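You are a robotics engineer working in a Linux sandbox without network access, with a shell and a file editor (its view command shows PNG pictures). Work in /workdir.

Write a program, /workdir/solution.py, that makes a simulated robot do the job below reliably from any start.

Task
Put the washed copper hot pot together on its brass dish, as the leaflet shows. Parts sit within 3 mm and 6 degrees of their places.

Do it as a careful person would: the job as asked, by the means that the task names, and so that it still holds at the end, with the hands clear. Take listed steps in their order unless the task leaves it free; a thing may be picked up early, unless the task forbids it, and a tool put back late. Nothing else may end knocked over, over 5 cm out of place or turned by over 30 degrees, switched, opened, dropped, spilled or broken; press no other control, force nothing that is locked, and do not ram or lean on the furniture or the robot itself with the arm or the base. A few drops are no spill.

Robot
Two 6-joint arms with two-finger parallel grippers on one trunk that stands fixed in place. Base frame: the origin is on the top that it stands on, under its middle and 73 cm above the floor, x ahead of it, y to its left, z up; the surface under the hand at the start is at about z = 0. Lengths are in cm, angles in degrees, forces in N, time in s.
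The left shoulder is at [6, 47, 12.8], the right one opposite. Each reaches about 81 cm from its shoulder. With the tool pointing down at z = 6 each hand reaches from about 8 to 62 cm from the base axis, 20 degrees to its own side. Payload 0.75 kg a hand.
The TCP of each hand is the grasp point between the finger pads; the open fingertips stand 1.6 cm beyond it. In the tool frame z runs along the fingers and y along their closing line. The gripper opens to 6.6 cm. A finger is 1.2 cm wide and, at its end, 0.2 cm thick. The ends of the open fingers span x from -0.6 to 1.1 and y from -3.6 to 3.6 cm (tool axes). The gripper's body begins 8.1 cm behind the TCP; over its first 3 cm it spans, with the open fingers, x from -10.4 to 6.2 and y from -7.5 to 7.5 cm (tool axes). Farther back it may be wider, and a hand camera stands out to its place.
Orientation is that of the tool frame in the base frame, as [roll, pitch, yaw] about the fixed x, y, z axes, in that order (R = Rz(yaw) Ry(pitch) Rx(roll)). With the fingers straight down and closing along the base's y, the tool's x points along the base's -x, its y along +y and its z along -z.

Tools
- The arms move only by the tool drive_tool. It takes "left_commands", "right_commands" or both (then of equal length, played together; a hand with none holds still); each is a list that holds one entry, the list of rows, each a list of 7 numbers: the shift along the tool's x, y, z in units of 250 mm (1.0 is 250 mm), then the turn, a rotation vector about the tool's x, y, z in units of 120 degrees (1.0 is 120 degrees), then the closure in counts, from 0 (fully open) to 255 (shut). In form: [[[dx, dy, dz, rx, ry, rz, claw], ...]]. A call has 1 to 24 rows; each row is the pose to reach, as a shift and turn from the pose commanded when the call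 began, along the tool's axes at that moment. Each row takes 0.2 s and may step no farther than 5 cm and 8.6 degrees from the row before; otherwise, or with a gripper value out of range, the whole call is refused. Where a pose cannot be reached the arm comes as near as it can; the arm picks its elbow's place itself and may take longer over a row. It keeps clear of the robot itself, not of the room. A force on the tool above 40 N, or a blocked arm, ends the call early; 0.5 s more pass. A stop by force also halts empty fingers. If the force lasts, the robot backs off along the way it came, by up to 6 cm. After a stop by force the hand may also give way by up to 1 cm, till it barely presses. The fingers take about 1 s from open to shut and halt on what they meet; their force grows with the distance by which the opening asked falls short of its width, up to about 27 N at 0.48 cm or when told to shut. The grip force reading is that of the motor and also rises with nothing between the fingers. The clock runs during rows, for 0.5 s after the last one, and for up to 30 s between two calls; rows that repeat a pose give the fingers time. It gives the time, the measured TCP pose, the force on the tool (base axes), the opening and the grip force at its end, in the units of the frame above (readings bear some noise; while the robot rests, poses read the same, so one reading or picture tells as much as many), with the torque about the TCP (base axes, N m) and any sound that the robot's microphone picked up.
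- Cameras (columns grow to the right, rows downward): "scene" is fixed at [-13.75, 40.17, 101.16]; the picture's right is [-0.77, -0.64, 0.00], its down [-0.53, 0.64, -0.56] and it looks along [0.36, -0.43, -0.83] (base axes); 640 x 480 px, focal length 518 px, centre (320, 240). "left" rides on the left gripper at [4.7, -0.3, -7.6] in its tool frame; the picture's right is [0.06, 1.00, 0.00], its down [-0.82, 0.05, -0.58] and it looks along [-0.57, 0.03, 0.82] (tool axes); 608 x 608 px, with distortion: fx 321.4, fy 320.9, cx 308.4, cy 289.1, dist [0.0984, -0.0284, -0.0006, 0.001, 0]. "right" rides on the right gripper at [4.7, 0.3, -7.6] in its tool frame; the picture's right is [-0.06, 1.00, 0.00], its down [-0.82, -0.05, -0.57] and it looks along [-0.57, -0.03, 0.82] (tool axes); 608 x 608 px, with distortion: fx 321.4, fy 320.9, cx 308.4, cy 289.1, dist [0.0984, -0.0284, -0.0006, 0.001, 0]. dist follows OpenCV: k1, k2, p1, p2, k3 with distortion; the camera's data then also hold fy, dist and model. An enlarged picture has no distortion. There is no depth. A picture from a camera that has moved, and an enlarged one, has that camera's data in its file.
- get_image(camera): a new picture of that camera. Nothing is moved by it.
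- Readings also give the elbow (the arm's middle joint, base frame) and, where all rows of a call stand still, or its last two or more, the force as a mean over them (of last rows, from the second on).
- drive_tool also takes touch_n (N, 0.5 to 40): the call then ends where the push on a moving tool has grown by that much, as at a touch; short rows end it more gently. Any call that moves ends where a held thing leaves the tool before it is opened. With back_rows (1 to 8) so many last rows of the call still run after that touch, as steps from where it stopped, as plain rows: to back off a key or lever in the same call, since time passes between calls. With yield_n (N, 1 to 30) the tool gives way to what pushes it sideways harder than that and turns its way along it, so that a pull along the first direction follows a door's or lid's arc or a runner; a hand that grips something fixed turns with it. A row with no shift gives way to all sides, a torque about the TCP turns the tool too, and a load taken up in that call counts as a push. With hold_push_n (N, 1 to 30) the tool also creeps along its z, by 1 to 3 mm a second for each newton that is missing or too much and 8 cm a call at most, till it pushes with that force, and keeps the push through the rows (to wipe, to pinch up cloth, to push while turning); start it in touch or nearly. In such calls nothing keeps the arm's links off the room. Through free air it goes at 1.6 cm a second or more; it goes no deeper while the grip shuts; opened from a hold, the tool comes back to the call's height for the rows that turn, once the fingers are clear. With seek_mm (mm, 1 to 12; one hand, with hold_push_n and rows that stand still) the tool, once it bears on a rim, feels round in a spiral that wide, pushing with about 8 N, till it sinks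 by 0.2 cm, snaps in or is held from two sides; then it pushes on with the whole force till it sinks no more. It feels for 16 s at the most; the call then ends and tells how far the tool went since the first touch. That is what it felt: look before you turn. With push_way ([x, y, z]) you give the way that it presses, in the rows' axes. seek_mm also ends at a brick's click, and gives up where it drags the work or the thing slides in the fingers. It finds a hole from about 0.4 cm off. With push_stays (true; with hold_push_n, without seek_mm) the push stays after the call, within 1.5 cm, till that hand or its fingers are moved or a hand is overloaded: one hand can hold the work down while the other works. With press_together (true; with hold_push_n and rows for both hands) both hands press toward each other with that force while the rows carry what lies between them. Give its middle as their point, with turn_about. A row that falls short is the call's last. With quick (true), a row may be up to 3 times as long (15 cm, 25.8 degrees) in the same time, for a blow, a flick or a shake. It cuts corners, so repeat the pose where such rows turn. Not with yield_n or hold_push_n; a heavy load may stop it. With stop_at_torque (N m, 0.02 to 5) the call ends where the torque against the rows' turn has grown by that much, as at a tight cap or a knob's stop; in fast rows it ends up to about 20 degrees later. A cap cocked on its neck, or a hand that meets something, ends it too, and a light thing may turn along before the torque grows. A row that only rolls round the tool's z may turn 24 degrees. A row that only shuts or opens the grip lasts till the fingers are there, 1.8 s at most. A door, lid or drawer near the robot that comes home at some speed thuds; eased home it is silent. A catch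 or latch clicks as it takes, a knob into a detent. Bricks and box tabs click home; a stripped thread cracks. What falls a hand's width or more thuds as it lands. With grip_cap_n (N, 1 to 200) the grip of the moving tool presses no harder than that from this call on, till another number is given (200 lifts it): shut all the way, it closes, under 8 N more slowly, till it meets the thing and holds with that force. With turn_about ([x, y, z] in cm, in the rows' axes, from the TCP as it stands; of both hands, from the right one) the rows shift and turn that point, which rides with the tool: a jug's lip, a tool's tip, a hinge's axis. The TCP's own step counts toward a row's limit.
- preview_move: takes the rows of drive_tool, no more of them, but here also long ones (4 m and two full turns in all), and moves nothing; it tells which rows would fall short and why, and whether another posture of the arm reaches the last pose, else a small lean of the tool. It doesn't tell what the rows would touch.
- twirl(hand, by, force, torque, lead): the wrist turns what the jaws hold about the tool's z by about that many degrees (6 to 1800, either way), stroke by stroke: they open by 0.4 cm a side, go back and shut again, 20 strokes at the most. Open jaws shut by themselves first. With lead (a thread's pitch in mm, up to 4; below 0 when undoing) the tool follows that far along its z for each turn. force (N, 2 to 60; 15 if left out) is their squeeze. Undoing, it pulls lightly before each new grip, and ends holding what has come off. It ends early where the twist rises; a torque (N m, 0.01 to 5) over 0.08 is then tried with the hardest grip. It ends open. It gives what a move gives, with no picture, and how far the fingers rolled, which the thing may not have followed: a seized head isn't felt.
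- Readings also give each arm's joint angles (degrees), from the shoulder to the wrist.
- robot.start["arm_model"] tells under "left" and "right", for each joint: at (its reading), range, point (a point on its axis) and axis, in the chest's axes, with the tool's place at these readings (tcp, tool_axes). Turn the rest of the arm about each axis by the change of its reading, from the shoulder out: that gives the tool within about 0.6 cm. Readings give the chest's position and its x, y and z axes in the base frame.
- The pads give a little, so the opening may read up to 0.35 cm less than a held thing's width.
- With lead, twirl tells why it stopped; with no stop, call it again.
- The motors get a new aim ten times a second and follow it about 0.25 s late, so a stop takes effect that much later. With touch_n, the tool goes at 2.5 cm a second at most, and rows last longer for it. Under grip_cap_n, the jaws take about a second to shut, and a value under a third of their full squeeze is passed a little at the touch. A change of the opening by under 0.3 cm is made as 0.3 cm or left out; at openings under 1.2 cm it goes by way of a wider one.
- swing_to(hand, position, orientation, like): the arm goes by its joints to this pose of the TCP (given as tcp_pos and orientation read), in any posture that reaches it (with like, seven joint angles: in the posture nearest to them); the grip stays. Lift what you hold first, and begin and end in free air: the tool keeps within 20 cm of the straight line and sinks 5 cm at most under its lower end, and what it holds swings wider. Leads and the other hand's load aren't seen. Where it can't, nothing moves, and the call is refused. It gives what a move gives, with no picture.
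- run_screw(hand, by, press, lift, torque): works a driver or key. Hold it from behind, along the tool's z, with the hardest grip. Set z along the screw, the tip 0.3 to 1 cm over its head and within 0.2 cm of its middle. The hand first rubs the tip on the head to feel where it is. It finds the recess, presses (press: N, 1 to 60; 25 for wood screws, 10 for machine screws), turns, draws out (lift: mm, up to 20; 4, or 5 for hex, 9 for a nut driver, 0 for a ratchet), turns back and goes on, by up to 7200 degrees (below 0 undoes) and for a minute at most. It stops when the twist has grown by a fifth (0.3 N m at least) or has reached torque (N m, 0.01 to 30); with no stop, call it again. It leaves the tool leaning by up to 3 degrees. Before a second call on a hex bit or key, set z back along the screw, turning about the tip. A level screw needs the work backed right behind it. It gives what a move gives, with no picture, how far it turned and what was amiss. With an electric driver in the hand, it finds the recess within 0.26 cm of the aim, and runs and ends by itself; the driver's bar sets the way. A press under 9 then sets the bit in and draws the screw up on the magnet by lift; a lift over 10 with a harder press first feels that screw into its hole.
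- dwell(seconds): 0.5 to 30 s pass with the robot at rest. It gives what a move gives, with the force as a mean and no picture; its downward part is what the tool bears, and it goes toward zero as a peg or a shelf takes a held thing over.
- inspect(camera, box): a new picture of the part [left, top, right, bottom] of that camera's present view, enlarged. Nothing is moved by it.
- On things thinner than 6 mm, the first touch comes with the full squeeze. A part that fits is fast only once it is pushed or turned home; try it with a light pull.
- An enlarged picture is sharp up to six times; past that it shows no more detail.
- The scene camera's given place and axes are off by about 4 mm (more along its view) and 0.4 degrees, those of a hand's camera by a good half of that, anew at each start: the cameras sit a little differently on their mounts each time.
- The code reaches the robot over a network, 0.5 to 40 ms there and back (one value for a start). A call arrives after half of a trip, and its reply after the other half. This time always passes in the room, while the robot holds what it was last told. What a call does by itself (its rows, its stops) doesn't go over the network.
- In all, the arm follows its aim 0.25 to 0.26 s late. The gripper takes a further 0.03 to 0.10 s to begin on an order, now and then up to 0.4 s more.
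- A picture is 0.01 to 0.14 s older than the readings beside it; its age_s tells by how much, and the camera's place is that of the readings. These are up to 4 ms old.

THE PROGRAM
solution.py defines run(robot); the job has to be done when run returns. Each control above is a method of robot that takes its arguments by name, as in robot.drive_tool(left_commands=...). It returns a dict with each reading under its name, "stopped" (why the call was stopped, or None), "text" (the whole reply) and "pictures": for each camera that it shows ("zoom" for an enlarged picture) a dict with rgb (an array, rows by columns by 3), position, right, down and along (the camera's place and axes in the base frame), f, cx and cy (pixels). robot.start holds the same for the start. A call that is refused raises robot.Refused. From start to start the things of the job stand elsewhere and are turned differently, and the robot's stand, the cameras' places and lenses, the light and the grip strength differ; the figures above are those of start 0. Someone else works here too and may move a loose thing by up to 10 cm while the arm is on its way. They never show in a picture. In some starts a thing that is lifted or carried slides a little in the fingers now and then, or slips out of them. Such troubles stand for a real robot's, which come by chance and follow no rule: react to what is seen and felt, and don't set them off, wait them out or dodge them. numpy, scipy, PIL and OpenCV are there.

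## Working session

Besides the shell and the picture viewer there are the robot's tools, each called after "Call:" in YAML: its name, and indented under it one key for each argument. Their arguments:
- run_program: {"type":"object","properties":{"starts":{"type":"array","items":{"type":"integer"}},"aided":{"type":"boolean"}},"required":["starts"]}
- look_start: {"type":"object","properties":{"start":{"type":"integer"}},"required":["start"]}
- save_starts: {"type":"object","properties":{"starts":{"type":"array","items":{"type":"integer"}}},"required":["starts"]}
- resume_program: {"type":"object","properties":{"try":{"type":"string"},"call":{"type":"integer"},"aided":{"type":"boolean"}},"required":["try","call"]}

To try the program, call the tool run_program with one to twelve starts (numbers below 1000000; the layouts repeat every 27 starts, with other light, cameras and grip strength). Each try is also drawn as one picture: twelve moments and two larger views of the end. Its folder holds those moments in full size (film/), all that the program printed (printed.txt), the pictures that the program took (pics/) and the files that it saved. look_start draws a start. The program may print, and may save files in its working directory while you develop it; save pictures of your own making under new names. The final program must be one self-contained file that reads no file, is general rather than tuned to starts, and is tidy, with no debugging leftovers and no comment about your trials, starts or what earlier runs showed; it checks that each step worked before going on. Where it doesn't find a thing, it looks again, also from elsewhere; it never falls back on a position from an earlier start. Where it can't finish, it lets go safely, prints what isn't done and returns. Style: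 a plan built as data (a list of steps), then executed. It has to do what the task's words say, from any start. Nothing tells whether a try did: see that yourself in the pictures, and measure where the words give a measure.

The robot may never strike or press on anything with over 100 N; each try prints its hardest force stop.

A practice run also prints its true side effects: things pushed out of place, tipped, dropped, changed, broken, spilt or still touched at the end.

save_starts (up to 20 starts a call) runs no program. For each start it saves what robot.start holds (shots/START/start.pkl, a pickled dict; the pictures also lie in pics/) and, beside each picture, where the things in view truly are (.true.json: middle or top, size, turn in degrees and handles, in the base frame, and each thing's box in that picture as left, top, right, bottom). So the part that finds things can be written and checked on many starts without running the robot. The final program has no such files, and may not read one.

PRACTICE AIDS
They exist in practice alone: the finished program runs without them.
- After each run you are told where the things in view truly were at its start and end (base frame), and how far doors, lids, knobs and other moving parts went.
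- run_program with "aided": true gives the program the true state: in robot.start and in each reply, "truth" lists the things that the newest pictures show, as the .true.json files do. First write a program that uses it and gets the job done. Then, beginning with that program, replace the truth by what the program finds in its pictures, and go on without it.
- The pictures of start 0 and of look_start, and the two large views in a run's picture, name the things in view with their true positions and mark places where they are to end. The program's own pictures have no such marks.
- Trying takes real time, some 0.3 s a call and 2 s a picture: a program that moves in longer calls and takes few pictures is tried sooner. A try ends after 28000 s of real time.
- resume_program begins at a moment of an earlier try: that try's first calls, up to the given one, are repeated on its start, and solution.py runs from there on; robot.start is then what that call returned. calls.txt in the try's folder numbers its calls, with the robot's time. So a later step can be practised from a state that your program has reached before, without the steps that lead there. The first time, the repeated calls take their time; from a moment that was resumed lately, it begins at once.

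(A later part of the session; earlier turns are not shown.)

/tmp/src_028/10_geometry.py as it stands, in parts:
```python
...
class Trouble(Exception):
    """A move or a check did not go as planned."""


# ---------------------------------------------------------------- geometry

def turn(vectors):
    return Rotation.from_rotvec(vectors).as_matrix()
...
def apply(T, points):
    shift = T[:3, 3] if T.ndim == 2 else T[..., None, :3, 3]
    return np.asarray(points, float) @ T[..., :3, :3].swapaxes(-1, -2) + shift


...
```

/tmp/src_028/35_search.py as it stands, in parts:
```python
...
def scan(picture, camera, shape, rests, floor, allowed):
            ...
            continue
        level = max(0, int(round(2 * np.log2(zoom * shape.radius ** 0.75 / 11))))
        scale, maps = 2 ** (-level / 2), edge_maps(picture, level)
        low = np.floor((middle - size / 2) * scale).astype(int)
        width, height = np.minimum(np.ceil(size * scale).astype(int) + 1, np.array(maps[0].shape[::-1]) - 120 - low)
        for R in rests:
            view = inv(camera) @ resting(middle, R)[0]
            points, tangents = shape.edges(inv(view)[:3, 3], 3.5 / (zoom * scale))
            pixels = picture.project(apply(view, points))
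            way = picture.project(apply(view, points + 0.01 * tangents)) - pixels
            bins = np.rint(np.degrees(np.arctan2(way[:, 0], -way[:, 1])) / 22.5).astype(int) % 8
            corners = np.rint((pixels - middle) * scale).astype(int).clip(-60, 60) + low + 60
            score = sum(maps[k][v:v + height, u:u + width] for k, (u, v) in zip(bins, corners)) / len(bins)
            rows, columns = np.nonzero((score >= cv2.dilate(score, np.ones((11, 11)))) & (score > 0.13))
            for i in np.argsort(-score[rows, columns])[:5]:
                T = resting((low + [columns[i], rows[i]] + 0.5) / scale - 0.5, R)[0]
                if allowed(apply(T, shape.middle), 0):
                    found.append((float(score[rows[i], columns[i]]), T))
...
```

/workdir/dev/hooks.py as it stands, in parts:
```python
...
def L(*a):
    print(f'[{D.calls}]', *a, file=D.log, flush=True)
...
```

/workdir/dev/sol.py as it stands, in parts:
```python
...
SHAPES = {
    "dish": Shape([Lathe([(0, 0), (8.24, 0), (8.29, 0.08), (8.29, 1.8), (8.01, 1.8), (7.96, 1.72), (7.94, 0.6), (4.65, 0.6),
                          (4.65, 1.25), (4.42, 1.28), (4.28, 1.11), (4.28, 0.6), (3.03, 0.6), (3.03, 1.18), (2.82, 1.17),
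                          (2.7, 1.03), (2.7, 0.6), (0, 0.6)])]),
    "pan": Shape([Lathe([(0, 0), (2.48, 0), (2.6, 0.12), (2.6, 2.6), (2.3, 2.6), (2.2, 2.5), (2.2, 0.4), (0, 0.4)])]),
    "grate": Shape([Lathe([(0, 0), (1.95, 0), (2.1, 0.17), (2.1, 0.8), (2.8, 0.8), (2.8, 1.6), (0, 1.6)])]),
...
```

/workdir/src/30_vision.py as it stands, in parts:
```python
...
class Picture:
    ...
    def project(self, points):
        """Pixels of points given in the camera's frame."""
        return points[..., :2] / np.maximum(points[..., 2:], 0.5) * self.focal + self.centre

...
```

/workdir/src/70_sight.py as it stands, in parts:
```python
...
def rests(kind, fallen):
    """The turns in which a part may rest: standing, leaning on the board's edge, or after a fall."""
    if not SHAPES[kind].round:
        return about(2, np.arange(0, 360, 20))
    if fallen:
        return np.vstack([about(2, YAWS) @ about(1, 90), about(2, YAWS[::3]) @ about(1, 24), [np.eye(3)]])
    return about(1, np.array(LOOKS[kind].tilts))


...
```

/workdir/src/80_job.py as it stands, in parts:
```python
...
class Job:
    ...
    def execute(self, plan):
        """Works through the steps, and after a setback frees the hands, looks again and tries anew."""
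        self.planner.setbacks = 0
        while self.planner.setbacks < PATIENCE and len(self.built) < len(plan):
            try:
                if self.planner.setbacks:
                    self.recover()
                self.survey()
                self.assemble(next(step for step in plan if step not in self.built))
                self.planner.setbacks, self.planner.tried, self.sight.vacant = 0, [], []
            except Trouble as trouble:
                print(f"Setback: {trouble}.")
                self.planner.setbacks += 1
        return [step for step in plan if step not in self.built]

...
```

```bash
cd /workdir && tail -30 runs/032_start289/log.txt; cat runs/032_start289/printed.txt | head -40; ls runs/032_start289/v | tail -5; cat dev/hooks.py; cat dev/build.py; cat dev/runpic.py
```

```text
    ~~~~~~~~~~~~~^^^^^^^^^^^^^^^^^^^^^^^^^^^^^^^^^^^^^^^^^^^^^^^^^^^^^^^
  File "solution.py", line 1782, in g
    try: r = f(*a, **k)
             ~^^^^^^^^^
  File "solution.py", line 1689, in assemble
    self.pick(arm, thing, grasp)
    ~~~~~~~~~^^^^^^^^^^^^^^^^^^^
  File "solution.py", line 1782, in g
    try: r = f(*a, **k)
             ~^^^^^^^^^
  File "solution.py", line 1555, in pick
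    self.spot(arm, thing)
    ~~~~~~~~~^^^^^^^^^^^^
  File "solution.py", line 1537, in spot
    self.sight.discover([picture], fallen=True, allowed=around(thing.middle, 4))
    ~~~~~~~~~~~~~~~~~~~^^^^^^^^^^^^^^^^^^^^^^^^^^^^^^^^^^^^^^^^^^^^^^^^^^^^^^^^^
  File "solution.py", line 1331, in discover
    for match in self.matches(picture, kind, floor, fallen, allowed)]
                 ~~~~~~~~~~~~^^^^^^^^^^^^^^^^^^^^^^^^^^^^^^^^^^^^^^^
  File "solution.py", line 1782, in g
    try: r = f(*a, **k)
             ~^^^^^^^^^
  File "solution.py", line 1315, in matches
    for _, T in scan(picture, camera, shape, rests(kind, fallen), floor, allowed):
                ~~~~^^^^^^^^^^^^^^^^^^^^^^^^^^^^^^^^^^^^^^^^^^^^^^^^^^^^^^^^^^^^^
  File "solution.py", line 557, in scan
    score = sum(maps[k][v:v + height, u:u + width] for k, (u, v) in zip(bins, corners)) / len(bins)
            ~~~~~~~~~~~~~~~~~~~~~~~~~~~~~~~~~~~~~~~~~~~~~~~~~~~~~~~~~~~~~~~~~~~~~~~~~~~~^~~~~~~~~~~
ZeroDivisionError: division by zero

, u:u + width] for k, (u, v) in zip(bins, corners)) / len(bins)
            ~~~~~~~~~~~~~~~~~~~~~~~~~~~~~~~~~~~~~~~~~~~~~~~~~~~~~~~~~~~~~~~~~~~~~~~~~~~~^~~~~~~~~~~
ZeroDivisionError: division by zero

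calls 166 pics 59 wall 291 cpu 33 clock 353.2
0143_pickpot_r.jpg
0146_pickpot_r.jpg
0153_downpot_r.jpg
0162_pickpot_l.jpg
0166_pickpot_l.jpg


# ================================================================ DEV HOOKS
import time as _time, pickle as _pickle, traceback as _tb
np.set_printoptions(precision=2, suppress=True, linewidth=200)
class _D: pass
D = _D()
def L(*a):
    print(f'[{D.calls}]', *a, file=D.log, flush=True)
def _key(n): return n.split()[-1]
_H = dict(dish=1.8, pan=2.6, grate=1.6, pedestal=6, pot=10, lid=3, pipe=6.6, damper=3.2)
def _truthpose(t):
    n = _key(t['name']); R = about(2, t['yaw']); c = np.array(t['centre'])
    if t['tilt']: R = about(1, -t['tilt']) @ R
    return pose(R, c - R @ [0, 4.4 if n == 'lid' else 0, _H[n] / 2])
class _Robot:
    def __init__(s, r): s.r = r; s.start = r.start; s.Refused = r.Refused
    def __getattr__(s, n):
        def call(**k):
            D.calls += 1; r = getattr(s.r, n)(**k); D.clock = r.get('clock', D.clock); D.force = [r.get(a + '_wrist_force') for a in ('left', 'right')]
            if r.get('truth'): D.truth = r['truth']
            extra = [l for l in r['text'].split('\n') if l and 'joints allow' not in l and not l.startswith(('left_', 'right_', 'chest', 'clock', 'stops so far', 'stopped in'))]
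            extra = [l for l in extra if 'stops so far' not in l]
            if n == 'drive_tool' and (r['stopped'] or extra): L('TEXT', (r['stopped'] or '')[:90], extra[:1])
            if n != 'drive_tool': D.pics += 1; D.last = list(r['pictures'].values())[0]
            return r
        return call
def _wrap(cls, name, before=None, after=None):
    f = getattr(cls, name)
    def g(*a, **k):
        if before: before(*a, **k)
        try: r = f(*a, **k)
        except Trouble as e:
            if not getattr(e, 'told', 0): L('TROUBLE in', name, e); e.told = 1
            raise
        if after: after(r, *a, **k)
        return r
    setattr(cls, name, g)
def _flush():
    if D.pic is not None:
        cv2.imwrite(f'v/{D.piccall:04d}_{D.tag}_{D.pic.arm.side[0] if D.pic.arm else "s"}.jpg', D.im, [1, 80])
    D.pic = None
def _canvas(picture):
    if D.pic is not picture:
        _flush(); D.pic, D.piccall, D.tag, D.row = picture, D.calls, D.phase, 0
        D.im = (255 * (picture.rgb[:, :, ::-1] / 255.) ** .6).astype(np.uint8).copy()
_measure = Sight.measure
def _m(self, picture, frame, shape, blur, screens, need=.3, scales=(1, .4, 0), learn=True):
    cam = picture.eye.T @ picture.offset; T0 = frame.T; prior = self.belief.doubt(frame, picture.eye) + blur
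    f = _measure(self, picture, frame, shape, blur, screens, need, scales, learn)
    name = getattr(frame, 'name', 'fingers'); st = step_between(T0, f.T); good = f.good(need)
    if not learn and picture.arm: D.alt.append(f'{f.support:.2f}'); return f
    alt, D.alt = D.alt, []
    if f.count < 12: return f
    _canvas(picture)
    if picture.arm and good: D.fits.append(dict(call=D.calls, name=name, phase=D.phase, view=inv(cam) @ f.T, cam=cam, T=f.T, support=f.support, count=f.count, share=f.share, screens=[(next((k for k, v in SHAPES.items() if v is s), None) or s.__dict__, S) for s, S in screens]))
    px, n, m, _ = outline(picture, cam, shape, f.T, screens)
    if len(px):
        s, e = picture.peaks(px, n, 4); w = pull(s, e, m, np.zeros(6), 1.)[0]
        for p, k in zip(px, w): cv2.circle(D.im, tuple(np.rint(p * 8).astype(int)), 7, ((0, 255, 0) if good else (255, 255, 0)) if k > .3 else (255, 0, 255), -1, cv2.LINE_AA, 3)
    D.row += 1; cv2.putText(D.im, f'{name} {f.support:.2f}', (4, 14 + 16 * D.row), 0, .5, (0, 255, 255), 1)
    L('   fit', picture.arm.side[0] if picture.arm else 's', name, 'OK ' if good else 'BAD', f'{f.support:.2f}/{f.count}/{f.share:.1f} step', st[:3], np.degrees(st[3:]).round(1), f'chi {np.sqrt(st @ inv(prior) @ st):.1f} sd {np.sqrt(np.trace(prior[:3, :3]) / 3):.2f}', *alt)
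    return f
Sight.measure = _m
def _phase(p): D.phase = p.replace(' ', '')
def _rel(job, step):
    th = job.things[step.part]; m = inv(job.seat(step)) @ th.T; sd = np.sqrt(np.diag(th.belief.doubt(th, job.things[step.on])))
    return f'rel {m[:3, 3]} tilt {angle(m[:3, 2], UP):.1f} yaw {heading(m[:3, 0]):.1f} sd {sd[:3]} misfit {np.array(job.misfit(step))}'
_wrap(Job, 'pick', lambda s, arm, th, g: (_phase('pick' + th.name), L('PICK', th.name, arm.side, 'lean', round(float(np.degrees(np.arcsin(g[2, 0])))), th.T[:3, 3], 'tilt', round(angle(th.T[:3, 2], UP)), 'q', arm.solve(th.T @ g).round(), 't', D.clock)))
_wrap(Job, 'place', lambda s, arm, st, *a: (_phase('place' + st.part), L('PLACE', st.part, arm.side)))
_wrap(Job, 'set_down', lambda s, arm, g: (_phase('down' + arm.held.name), L('SETDOWN', g[:3, 3])))
_wrap(Job, 'watch', None, lambda r, s, arms, step: L('  watch None', _rel(s, step), [t.name for t in r]))
_wrap(Job, 'release', lambda s, arm, base: L('  release'))
_wrap(Planner, 'route', None, lambda r, s, arm, goal: L('  route', arm.side, len(r), 'to', goal[:3, 3], 'zmax', r[:, 2, 3].max().round(1), 'q', arm.solve(goal).round()))
_wrap(Arm, 'grip', None, lambda r, s, o: L('  grip', o, '->', s.opening))
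def _c0(s, *a, **k): D.c0 = D.calls
_wrap(Arm, 'settle', _c0, lambda r, s, goal, point=(0, 0, 0), within=.1, tries=0: L('  settle', D.calls - D.c0, 'calls, off', apply(s.tool.T, point) - apply(goal, point), f'{np.degrees(norm(step_between(goal, s.tool.T)[3:])):.1f}', 'sag', s.sag))
_wrap(Arm, 'glide', None, lambda r, s, goal, pace: pace != .25 and L('  glide off', (s.tool.T - goal)[:3, 3], 'lag-sag', s.aim - s.joints.read - s.sag))
_wrap(Job, 'survey', lambda s: (_phase('survey'), L('SURVEY')))
_wrap(Job, 'recover', lambda s: (_phase('recover'), L('RECOVER')))
_wrap(Job, 'overlook', lambda s, arm, spot, *a: L(' overlook', arm.side, spot, 'lost', [t.name for t in s.planner.lost()]))
_wrap(Job, 'assemble')
_wrap(Job, 'gauge_pot', lambda s: (_phase('gauge'), L('GAUGE')))
_wrap(Job, 'centre', lambda s, *a: L('  centre'), lambda r, s, arm, *a: L('  centred', (arm.held.T - s.things['dish'].T)[:2, 3]))
_wrap(Sight, 'adopt', None, lambda r, s, pic, th, T: L(' ADOPT', th.name, pic.arm.side if pic.arm else 'scene', th.middle, 'tilt', round(angle(th.T[:3, 2], UP))))
_wrap(Sight, 'matches', None, lambda r, s, pic, kind, floor, fallen, *a: r and max(q for q, _ in r) > .35 and L('   match', kind, floor, fallen, [(round(float(q), 2), (pic.eye.T @ T)[:3, 3].round().tolist()) for q, T in r if q > .35]))
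_wrap(Frame, 'spin', lambda s, d: L('  SPIN', d))
_hy = handle_yaw
def handle_yaw(*a):
    y = _hy(*a)
    L('   handle yaw', y)
    return y
_run = run
def run(robot):
    import os; os.makedirs('v', exist_ok=True)
    D.log, D.calls, D.pics, D.pic, D.phase, D.truth, D.clock = open('log.txt', 'w'), 0, 0, None, 'start', [], 0
    D.fits = []; D.alt = []; t0 = _time.time(); c0 = _time.process_time()
    try: _run(_Robot(robot))
    except Exception: L(_tb.format_exc()); print(_tb.format_exc()[-200:])
    finally: _flush(); _pickle.dump(D.fits, open('fits.pkl', 'wb'))
    print(f'calls {D.calls} pics {D.pics} wall {_time.time() - t0:.0f} cpu {_time.process_time() - c0:.0f} clock {D.clock}')
import glob,os,sys
def source(dev=False):
    return ''.join(open(f).read() for f in sorted(glob.glob('/workdir/src/*.py')))+(open('/workdir/dev/hooks.py').read() if dev else '')
if __name__=='__main__':
    open('/workdir/solution.py','w').write(source(sys.argv[1:]!=['final']))
from tools import *
import os
def runpic(run, call):
    calls=[int(l.split()[0]) for l in open(f'runs/{run}/calls.txt') if l.split()[-1] in('inspect','get_image')]
    files=sorted(f for f in glob.glob(f'runs/{run}/pics/*.png') if not os.path.basename(f).startswith('000'))
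    return loadpic(files[calls.index(call)])
class Eye: pass
class NoThings:
    arms=[]
    def __init__(s,things=()): s.things=things
    def known(s,*a): return s.things
def sight(things=()):
    S=Sight.__new__(Sight); S.planner=NoThings(things); return S
def prep(run,call):
    p=runpic(run,call); F=[f for f in pickle.load(open(f'runs/{run}/fits.pkl','rb')) if f['call']==call]
    p.eye=Eye(); p.eye.T=F[-1]['cam'] if F else p.pose; p.offset=np.eye(4); p.arm=None
    return p,F
```

```bash
cd /workdir && grep -n "" runs/032_start289/log.txt | sed -n '/PICK pot/,$p' | cut -c1-220 | head -70; ls runs/032_start289/v | tail -12
```

```text
318:[141] PICK pot right lean 0 [ 40.57 -35.22   0.69] tilt 0 q [18. 18. 96.  0. 66.  1.] t 290.8
319:[141]   route right 10 to [ 40.83 -35.11  19.53] zmax 25.6 q [18. 14. 82.  0. 84.  1.]
320:[142]   grip 6.6 -> 6.58
321:[143]    fit r pot OK  0.76/446/0.9 step [-0.14  0.33  0.32] [0.4 0.2 0. ] chi 1.6 sd 0.33 0.76 0.76
322:[143]    handle yaw -1.90620955824852
323:[145]   settle 2 calls, off [-0.08  0.03 -0.12] 0.2 sag [ 0.04  0.01  0.01 -0.03  0.14 -0.07]
324:[146]    fit r pot OK  0.76/372/0.8 step [-0.05  0.05  0.01] [ 0.1  0.  -0. ] chi 0.3 sd 0.21 0.76 0.76
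325:[146]    handle yaw -1.7543406933546066
326:[146]   grip 6.6 -> 6.58
327:[146]   settle 0 calls, off [-0.04 -0.01 -0.13] 0.2 sag [ 0.04  0.01  0.01 -0.03  0.14 -0.07]
328:[147]   glide off [ 0.02  0.08 -0.  ] lag-sag [-0.08 -0.12  0.12 -0.02 -0.02 -0.08]
329:[147]   settle 0 calls, off [ 0.02  0.08 -0.  ] 0.1 sag [ 0.04  0.01  0.01 -0.03  0.14 -0.07]
330:[148]   grip 0 -> 4.58
331:[150]   settle 1 calls, off [-0.13  0.04 -0.62] 0.8 sag [-0.09 -0.69 -0.88  0.01  0.35 -0.16]
332:[150] SETDOWN [26.2 -8.   0.8]
333:[150]   route right 25 to [26.34 -7.76 12.8 ] zmax 14.6 q [62. 29. 74.  0. 77.  4.]
334:[153]    fit r pot OK  0.72/290/0.6 step [0.08 0.02 0.06] [ 0.6 -0.4  0. ] chi 0.5 sd 0.20 0.72 0.72
335:[153]    fit r dish OK  0.39/113/0.1 step [0.   0.03 0.07] [0.1 0.  0. ] chi 0.3 sd 0.23
336:[153]    fit r lid 2 OK  0.49/262/1.0 step [-0.05 -0.21  0.05] [-0.6 -0.   0.5] chi 1.0 sd 0.41
337:[153]    fit r pedestal OK  0.43/204/0.4 step [ 0.03 -0.01 -0.04] [0.1 0.1 0. ] chi 0.6 sd 0.15
338:[153]    fit r grate BAD 0.54/13/0.1 step [ 0.01 -0.    0.02] [ 0.  0. -0.] chi 0.3 sd 0.16
339:[155]   settle 2 calls, off [-0.16 -0.25 -0.16] 0.7 sag [-0.12 -0.7  -0.45  0.68  0.12 -0.35]
340:[156]   glide off [0.05 0.02 0.86] lag-sag [ 0.02  0.95  0.24  0.04 -0.4   0.37]
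341:[156]   release
342:[157]   grip 6.6 -> 6.58
343:[158]   grip 6.6 -> 6.58
344:[158] PICK pot left lean -40 [26.31 -7.87  0.85] tilt 1 q [-70.  37.  76.  -5.  24.  11.] t 332.1
345:[158]   route right 21 to [ 27.01 -47.01  25.8 ] zmax 25.8 q [ -1. -16. 100.   0.  97.   1.]
346:[159]   route left 25 to [24.16 -0.74 19.82] zmax 25.1 q [-69.  17.  85.  -4.  34.  10.]
347:[161]   grip 6.6 -> 6.58
348:[162]    fit l pot OK  0.82/345/0.7 step [ 0.03  0.06 -0.05] [-0.6  0.2  0. ] chi 0.2 sd 0.62 0.82 0.82
349:[162]    handle yaw None
350:[162]    fit l pipe OK  0.61/253/1.0 step [ 0.17  0.06 -0.14] [ 0.2 -0.   0.2] chi 0.8 sd 0.32
351:[162]    fit l damper OK  0.38/68/0.6 step [ 0.01 -0.06  0.02] [ 0.  -0.1  0.1] chi 0.4 sd 0.32
352:[165]   settle 3 calls, off [-0.01  0.01 -0.24] 0.4 sag [ 0.02 -0.2  -0.33 -0.78 -0.1   0.22]
353:[166]    fit l pot BAD 0.03/208/0.5 step [0.23 0.06 0.05] [-0.7  0.7  0. ] chi 1.2 sd 0.23 0.03 0.05
354:[166] Traceback (most recent call last):
355:  File "solution.py", line 1848, in run
356:    try: _run(_Robot(robot))
357:         ~~~~^^^^^^^^^^^^^^^
358:  File "solution.py", line 1745, in run
359:    undone = job.execute(PLAN)
360:  File "solution.py", line 1718, in execute
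361:    self.assemble(next(step for step in plan if step not in self.built))
362:    ~~~~~~~~~~~~~^^^^^^^^^^^^^^^^^^^^^^^^^^^^^^^^^^^^^^^^^^^^^^^^^^^^^^^
363:  File "solution.py", line 1782, in g
364:    try: r = f(*a, **k)
365:             ~^^^^^^^^^
366:  File "solution.py", line 1689, in assemble
367:    self.pick(arm, thing, grasp)
368:    ~~~~~~~~~^^^^^^^^^^^^^^^^^^^
369:  File "solution.py", line 1782, in g
370:    try: r = f(*a, **k)
371:             ~^^^^^^^^^
372:  File "solution.py", line 1555, in pick
373:    self.spot(arm, thing)
374:    ~~~~~~~~~^^^^^^^^^^^^
375:  File "solution.py", line 1537, in spot
376:    self.sight.discover([picture], fallen=True, allowed=around(thing.middle, 4))
377:    ~~~~~~~~~~~~~~~~~~~^^^^^^^^^^^^^^^^^^^^^^^^^^^^^^^^^^^^^^^^^^^^^^^^^^^^^^^^^
378:  File "solution.py", line 1331, in discover
379:    for match in self.matches(picture, kind, floor, fallen, allowed)]
380:                 ~~~~~~~~~~~~^^^^^^^^^^^^^^^^^^^^^^^^^^^^^^^^^^^^^^^
381:  File "solution.py", line 1782, in g
382:    try: r = f(*a, **k)
383:             ~^^^^^^^^^
384:  File "solution.py", line 1315, in matches
385:    for _, T in scan(picture, camera, shape, rests(kind, fallen), floor, allowed):
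386:                ~~~~^^^^^^^^^^^^^^^^^^^^^^^^^^^^^^^^^^^^^^^^^^^^^^^^^^^^^^^^^^^^^
387:  File "solution.py", line 557, in scan
0124_placepedestal_r.jpg
0125_placepedestal_l.jpg
0128_placepedestal_r.jpg
0129_placepedestal_l.jpg
0133_placepedestal_r.jpg
0134_placepedestal_l.jpg
0141_survey_s.jpg
0143_pickpot_r.jpg
0146_pickpot_r.jpg
0153_downpot_r.jpg
0162_pickpot_l.jpg
0166_pickpot_l.jpg
```

View /workdir/runs/032_start289/v/0166_pickpot_l.jpg

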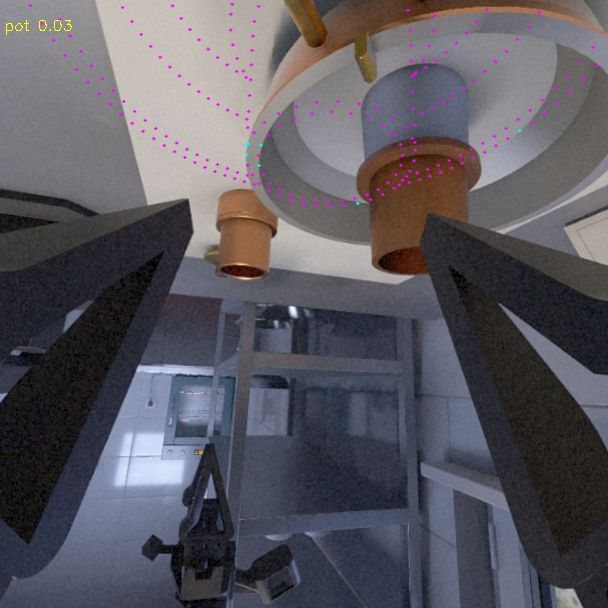

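View /workdir/runs/032_start289/v/0162_pickpot_l.jpg

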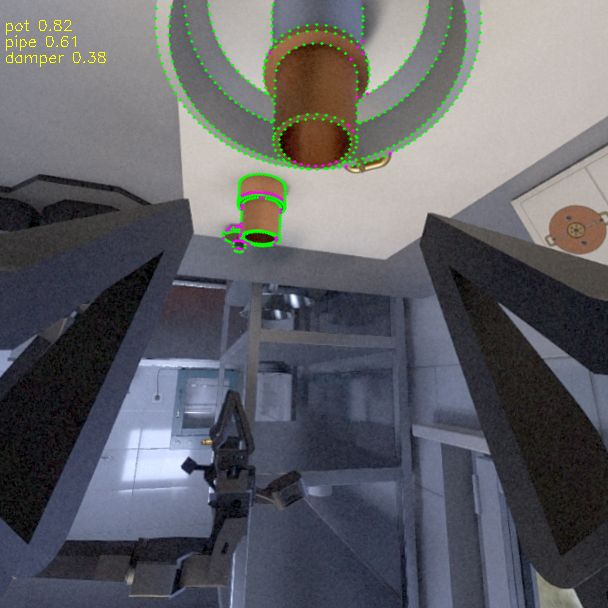

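View /workdir/runs/032_start289/film.png

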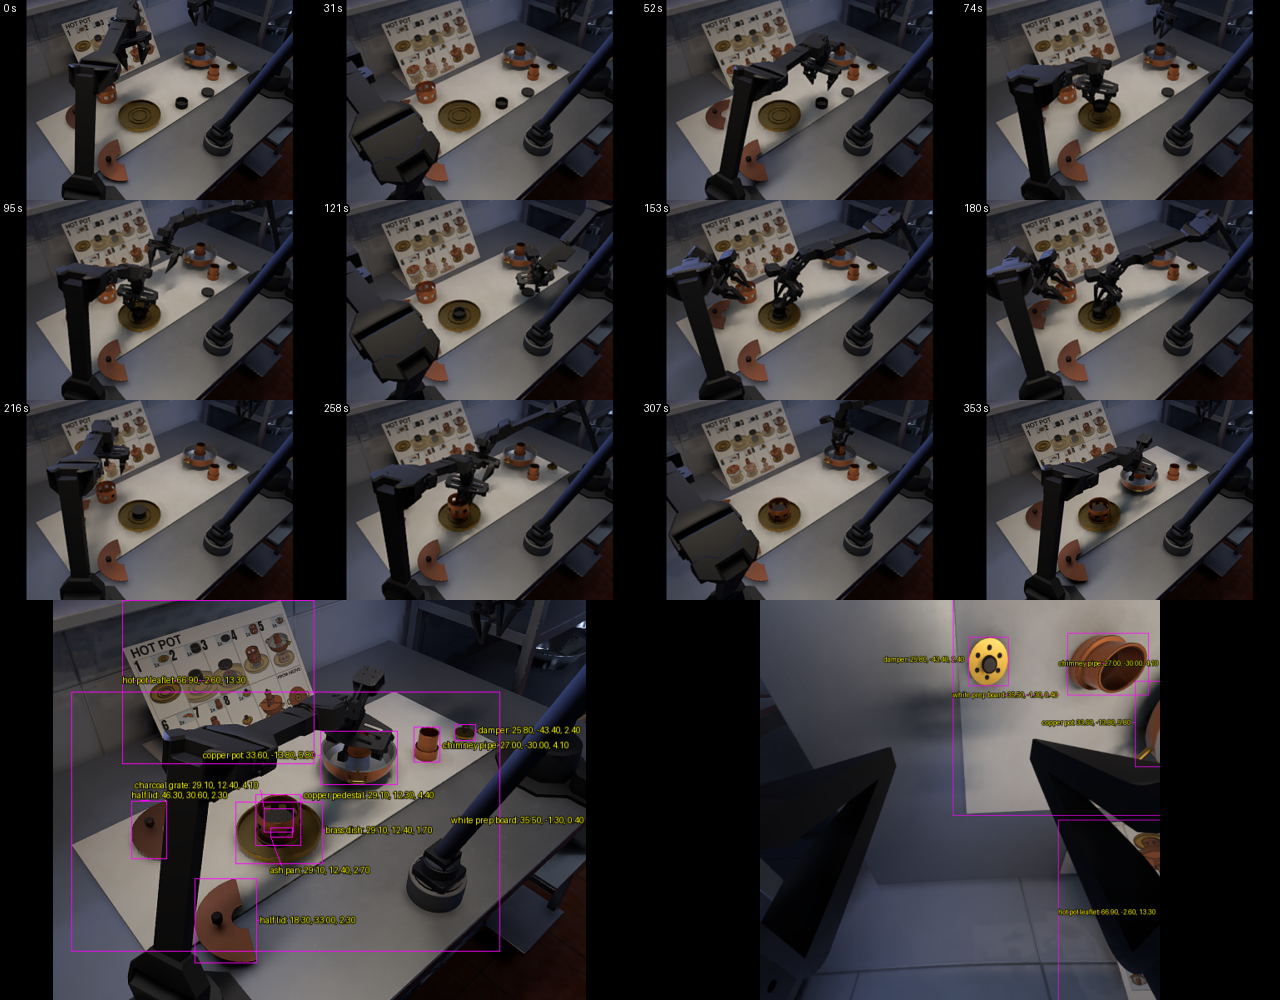

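```bash
cd /workdir && cp -r src /tmp/src_032 && cat dev/ed.py && python3 - <<'EOF'
import re
def sub(f,a,b,n=1):
    s=open(f).read(); assert s.count(a)==n,(f,a,s.count(a)); open(f,'w').write(s.replace(a,b))
sub('src/35_search.py','''            pixels = picture.project(apply(view, points))
            way =''','''            if len(points) < 12:
                continue
            pixels = picture.project(apply(view, points))
            way =''')
sub('src/70_sight.py','''    if fallen:
        return np.vstack''','''    if fallen and SHAPES[kind].radius < 5:
        return np.vstack''')
sub('src/10_geometry.py','''    """A move or a check did not go as planned."""

''','''    """A move or a check did not go as planned."""


SETBACKS = (Trouble, ArithmeticError, ValueError)   # a degenerate fit counts as a failed check

''')
sub('src/80_job.py','except Trouble as trouble:','except SETBACKS as trouble:',2)
EOF
sed -n 15,28p src/10_geometry.py; cat dev/stress.py
```

```text
def sub(p, old, new, count=1):
    p='/workdir/'+p;s=open(p).read(); assert old in s, (p, old); open(p,'w').write(s.replace(old,new) if count==0 else s.replace(old,new,count))
def between(p, a, b, new):
    p='/workdir/'+p;s=open(p).read(); i=s.index(a); j=s.index(b,i) if b else len(s); open(p,'w').write(s[:i]+new+s[j:])
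from scipy.spatial.transform import Rotation

inv, norm = np.linalg.inv, np.linalg.norm
UP = np.array([0.0, 0.0, 1.0])


class Trouble(Exception):
    """A move or a check did not go as planned."""


SETBACKS = (Trouble, ArithmeticError, ValueError)   # a degenerate fit counts as a failed check


# ---------------------------------------------------------------- geometry
# random loose positions; full leg + routes + set-down routes
from tools import *
import sol,collections
ALL=pickle.load(open('dev/truth.pkl','rb'))
class Rb: pass
def put(arm,T):
    q=arm.solve(T);arm.joints.read=q;arm.joints.correct(0)
def park(arm): return pose(DOWN,arm.shoulder[:3,3]+[21,0,13])
rng=np.random.default_rng(int(sys.argv[1]));N=collections.Counter();fails=[];t0=time.time()
while time.time()-t0<float(sys.argv[2]):
    s=int(rng.integers(27))
    rb=Rb();rb.start=pickle.load(open(f'shots/{s}/start.pkl','rb'));B=Belief();arms=[Arm(rb,B,h) for h in('left','right')]
    things={n:Thing(B,n) for n in ['dish']+[p.part for p in PLAN]};k=0
    for t in ALL[s]:
        n=key(t['name'])
        if n=='lid': k+=1;n=f'lid {k}'
        if n in things: things[n].local=truthpose(t);things[n].known=True
    P=Planner(arms,things)
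    for a in arms: put(a,park(a));a.opening=6.6
    i=int(rng.choice([0,1,2,3,3,4,4,4,5,5,5,6,7]))
    for step in PLAN[:i]:
        things[step.part].reset(things[step.on].T@pose(about(2,step.yaw if step.yaw is not None else rng.uniform(0,360)),step.rise*UP),spread(1,1));things[step.part].known=True
    step=PLAN[i];th=things[step.part];seat=things[step.on].T@pose(about(2,step.yaw or 0),step.rise*UP)
    if not th.known: continue
    if rng.random()<.4:
        sp=list(P.free_spots(th));sp,c=sp[rng.integers(len(sp))];th.local=sp@th.spun(YAWS[(c+3*rng.random(len(c))).argmin()])
    else:
        T=shifted(th.T@th.spun(rng.uniform(-60,60)),np.r_[rng.uniform(-7,7,2),0])
        if (clearance(apply(T,th.shape.skin)+UP,P.obstacles(th))).min()<.5: continue
        th.local=T
    N['cases']+=1;what='';start=th.T[:3,3].copy()
    def route(arm,goal,w):
        global what;what=w;global last;last=(arm,goal);return P.route(arm,goal)
    try:
        for it in range(3):
            what='leg';arm,G,T,final=P.leg(th,step,seat)
            h=P.hover(arm,th,th.T@G,th.shape.skin[:,2].max()-th.grip.low+1.3);route(arm,h,'hover');put(arm,shifted(th.T@G,3*UP));th.reset(inv(G),spread(1,1),arm.tool);arm.held=th;arm.opening=th.grip.width
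            hov=T@pose(p=(0,step.aside,step.high))@G if final else shifted(T@G,3*UP)
            route(arm,hov,'carry' if final else 'relay');put(arm,hov)
            if final:
                put(arm,shifted(T@G,(step.low+3.5)*UP));what='rest';R=P.resting_place(arm);route(arm,shifted(R,3*UP)@G,'back')
            arm.held=None;arm.opening=6.6;th.reset(T,spread(1,1));put(arm,shifted(T@G,(th.shape.skin[:,2].max()-th.grip.low+2)*UP));route(arm,park(arm),'park');put(arm,park(arm))
            if final: break
            N['relays']+=1
        else: N['loop']+=1;print('loop',s,step.part,start)
    except Trouble as e:
        N[what]+=1;print(s,step.part,what,start,'dish',things['dish'].T[:2,3],e,flush=True)
        if what not in('leg','rest'):
            for a in arms: a.robot=None
            fails.append((P,arms.index(last[0]),last[1],what,step.part))
print(N);pickle.dump(fails,open(f'/tmp/fails{sys.argv[1]}.pkl','wb'))
```

```bash
cd /workdir && sed -i 's/SETBACKS = (Trouble, ArithmeticError, ValueError)   #/SETBACKS = (Trouble, ArithmeticError, ValueError, cv2.error)    #/' src/10_geometry.py && python3 - <<'EOF'
s=open('dev/hooks.py').read()
s=s.replace("""            raise
        if after""","""            raise
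        except Exception as e:
            if not getattr(e, 'told', 0): L('CRASH in', name, _tb.format_exc()); print('CRASH', name, repr(e)); e.told = 1
            raise
        if after""")
open('dev/hooks.py','w').write(s)
EOF
python3 dev/build.py && python3 -c "import solution" && grep -n "Setback" runs/032_start360/printed.txt runs/032_start329/printed.txt; grep -n -B14 -A3 "TROUBLE" runs/032_start360/log.txt | cut -c1-200
```

```text
runs/032_start360/printed.txt:1:Setback: the pot was not seen over its seat.
runs/032_start329/printed.txt:1:Setback: the grate is not where it was.
runs/032_start329/printed.txt:2:Setback: the pot left the fingers.
runs/032_start329/printed.txt:3:Setback: the pot is turned otherwise than it seemed.
343-[141]   settle 0 calls, off [-0.02  0.18 -0.27] 0.4 sag [ 0.03 -0.54  0.25 -0.09 -0.26  0.11]
344-[142]   glide off [-0.09  0.09  0.18] lag-sag [-0.15  0.2  -0.03 -0.09 -0.    0.05]
345-[142]   settle 0 calls, off [-0.09  0.09  0.18] 0.2 sag [ 0.03 -0.54  0.25 -0.09 -0.26  0.11]
346-[143]   grip 0 -> 4.42
347-[145]   settle 1 calls, off [-0.07 -0.09 -0.56] 0.8 sag [-0.03 -1.06 -0.47  0.46  0.16  0.16]
348-[145] PLACE pot right
349-[145]   route right 38 to [35.82  6.46 18.85] zmax 22.1 q [61. 33. 70.  1. 28. -6.]
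350-[147]   route left 28 to [38.3  23.36 19.68] zmax 25.3 q [-13.  13.  95. -53.  74. 106.]
351-[149]   grip 6.6 -> 6.6
352-[150]    fit l pedestal OK  0.64/403/0.6 step [-0.25  0.08  0.03] [-0.8  0.5  0.3] chi 1.9 sd 0.29
353-[150]    fit l dish OK  0.63/446/0.5 step [-0.04  0.16  0.08] [-0.3  0.3  0.3] chi 1.8 sd 0.10
354-[150]    fit l grate OK  0.31/47/0.2 step [0.   0.03 0.05] [-0.1 -0.   0. ] chi 0.5 sd 0.14
355-[150]    fit l pot BAD 0.17/353/0.9 step [0.05 0.32 0.67] [ 2.1  1.4 -0. ] chi 2.6 sd 0.30 0.17 0.33
356-[151]    fit r pot BAD 0.15/234/0.5 step [0.45 0.   0.07] [-2.5 -3.6  0.1] chi 2.4 sd 0.23 0.15 0.17
357:[151] TROUBLE in watch the pot was not seen over its seat
358-[151] RECOVER
359-[151]   grip 6.6 -> 6.6
360-[151]   grip 6.6 -> 6.6
```

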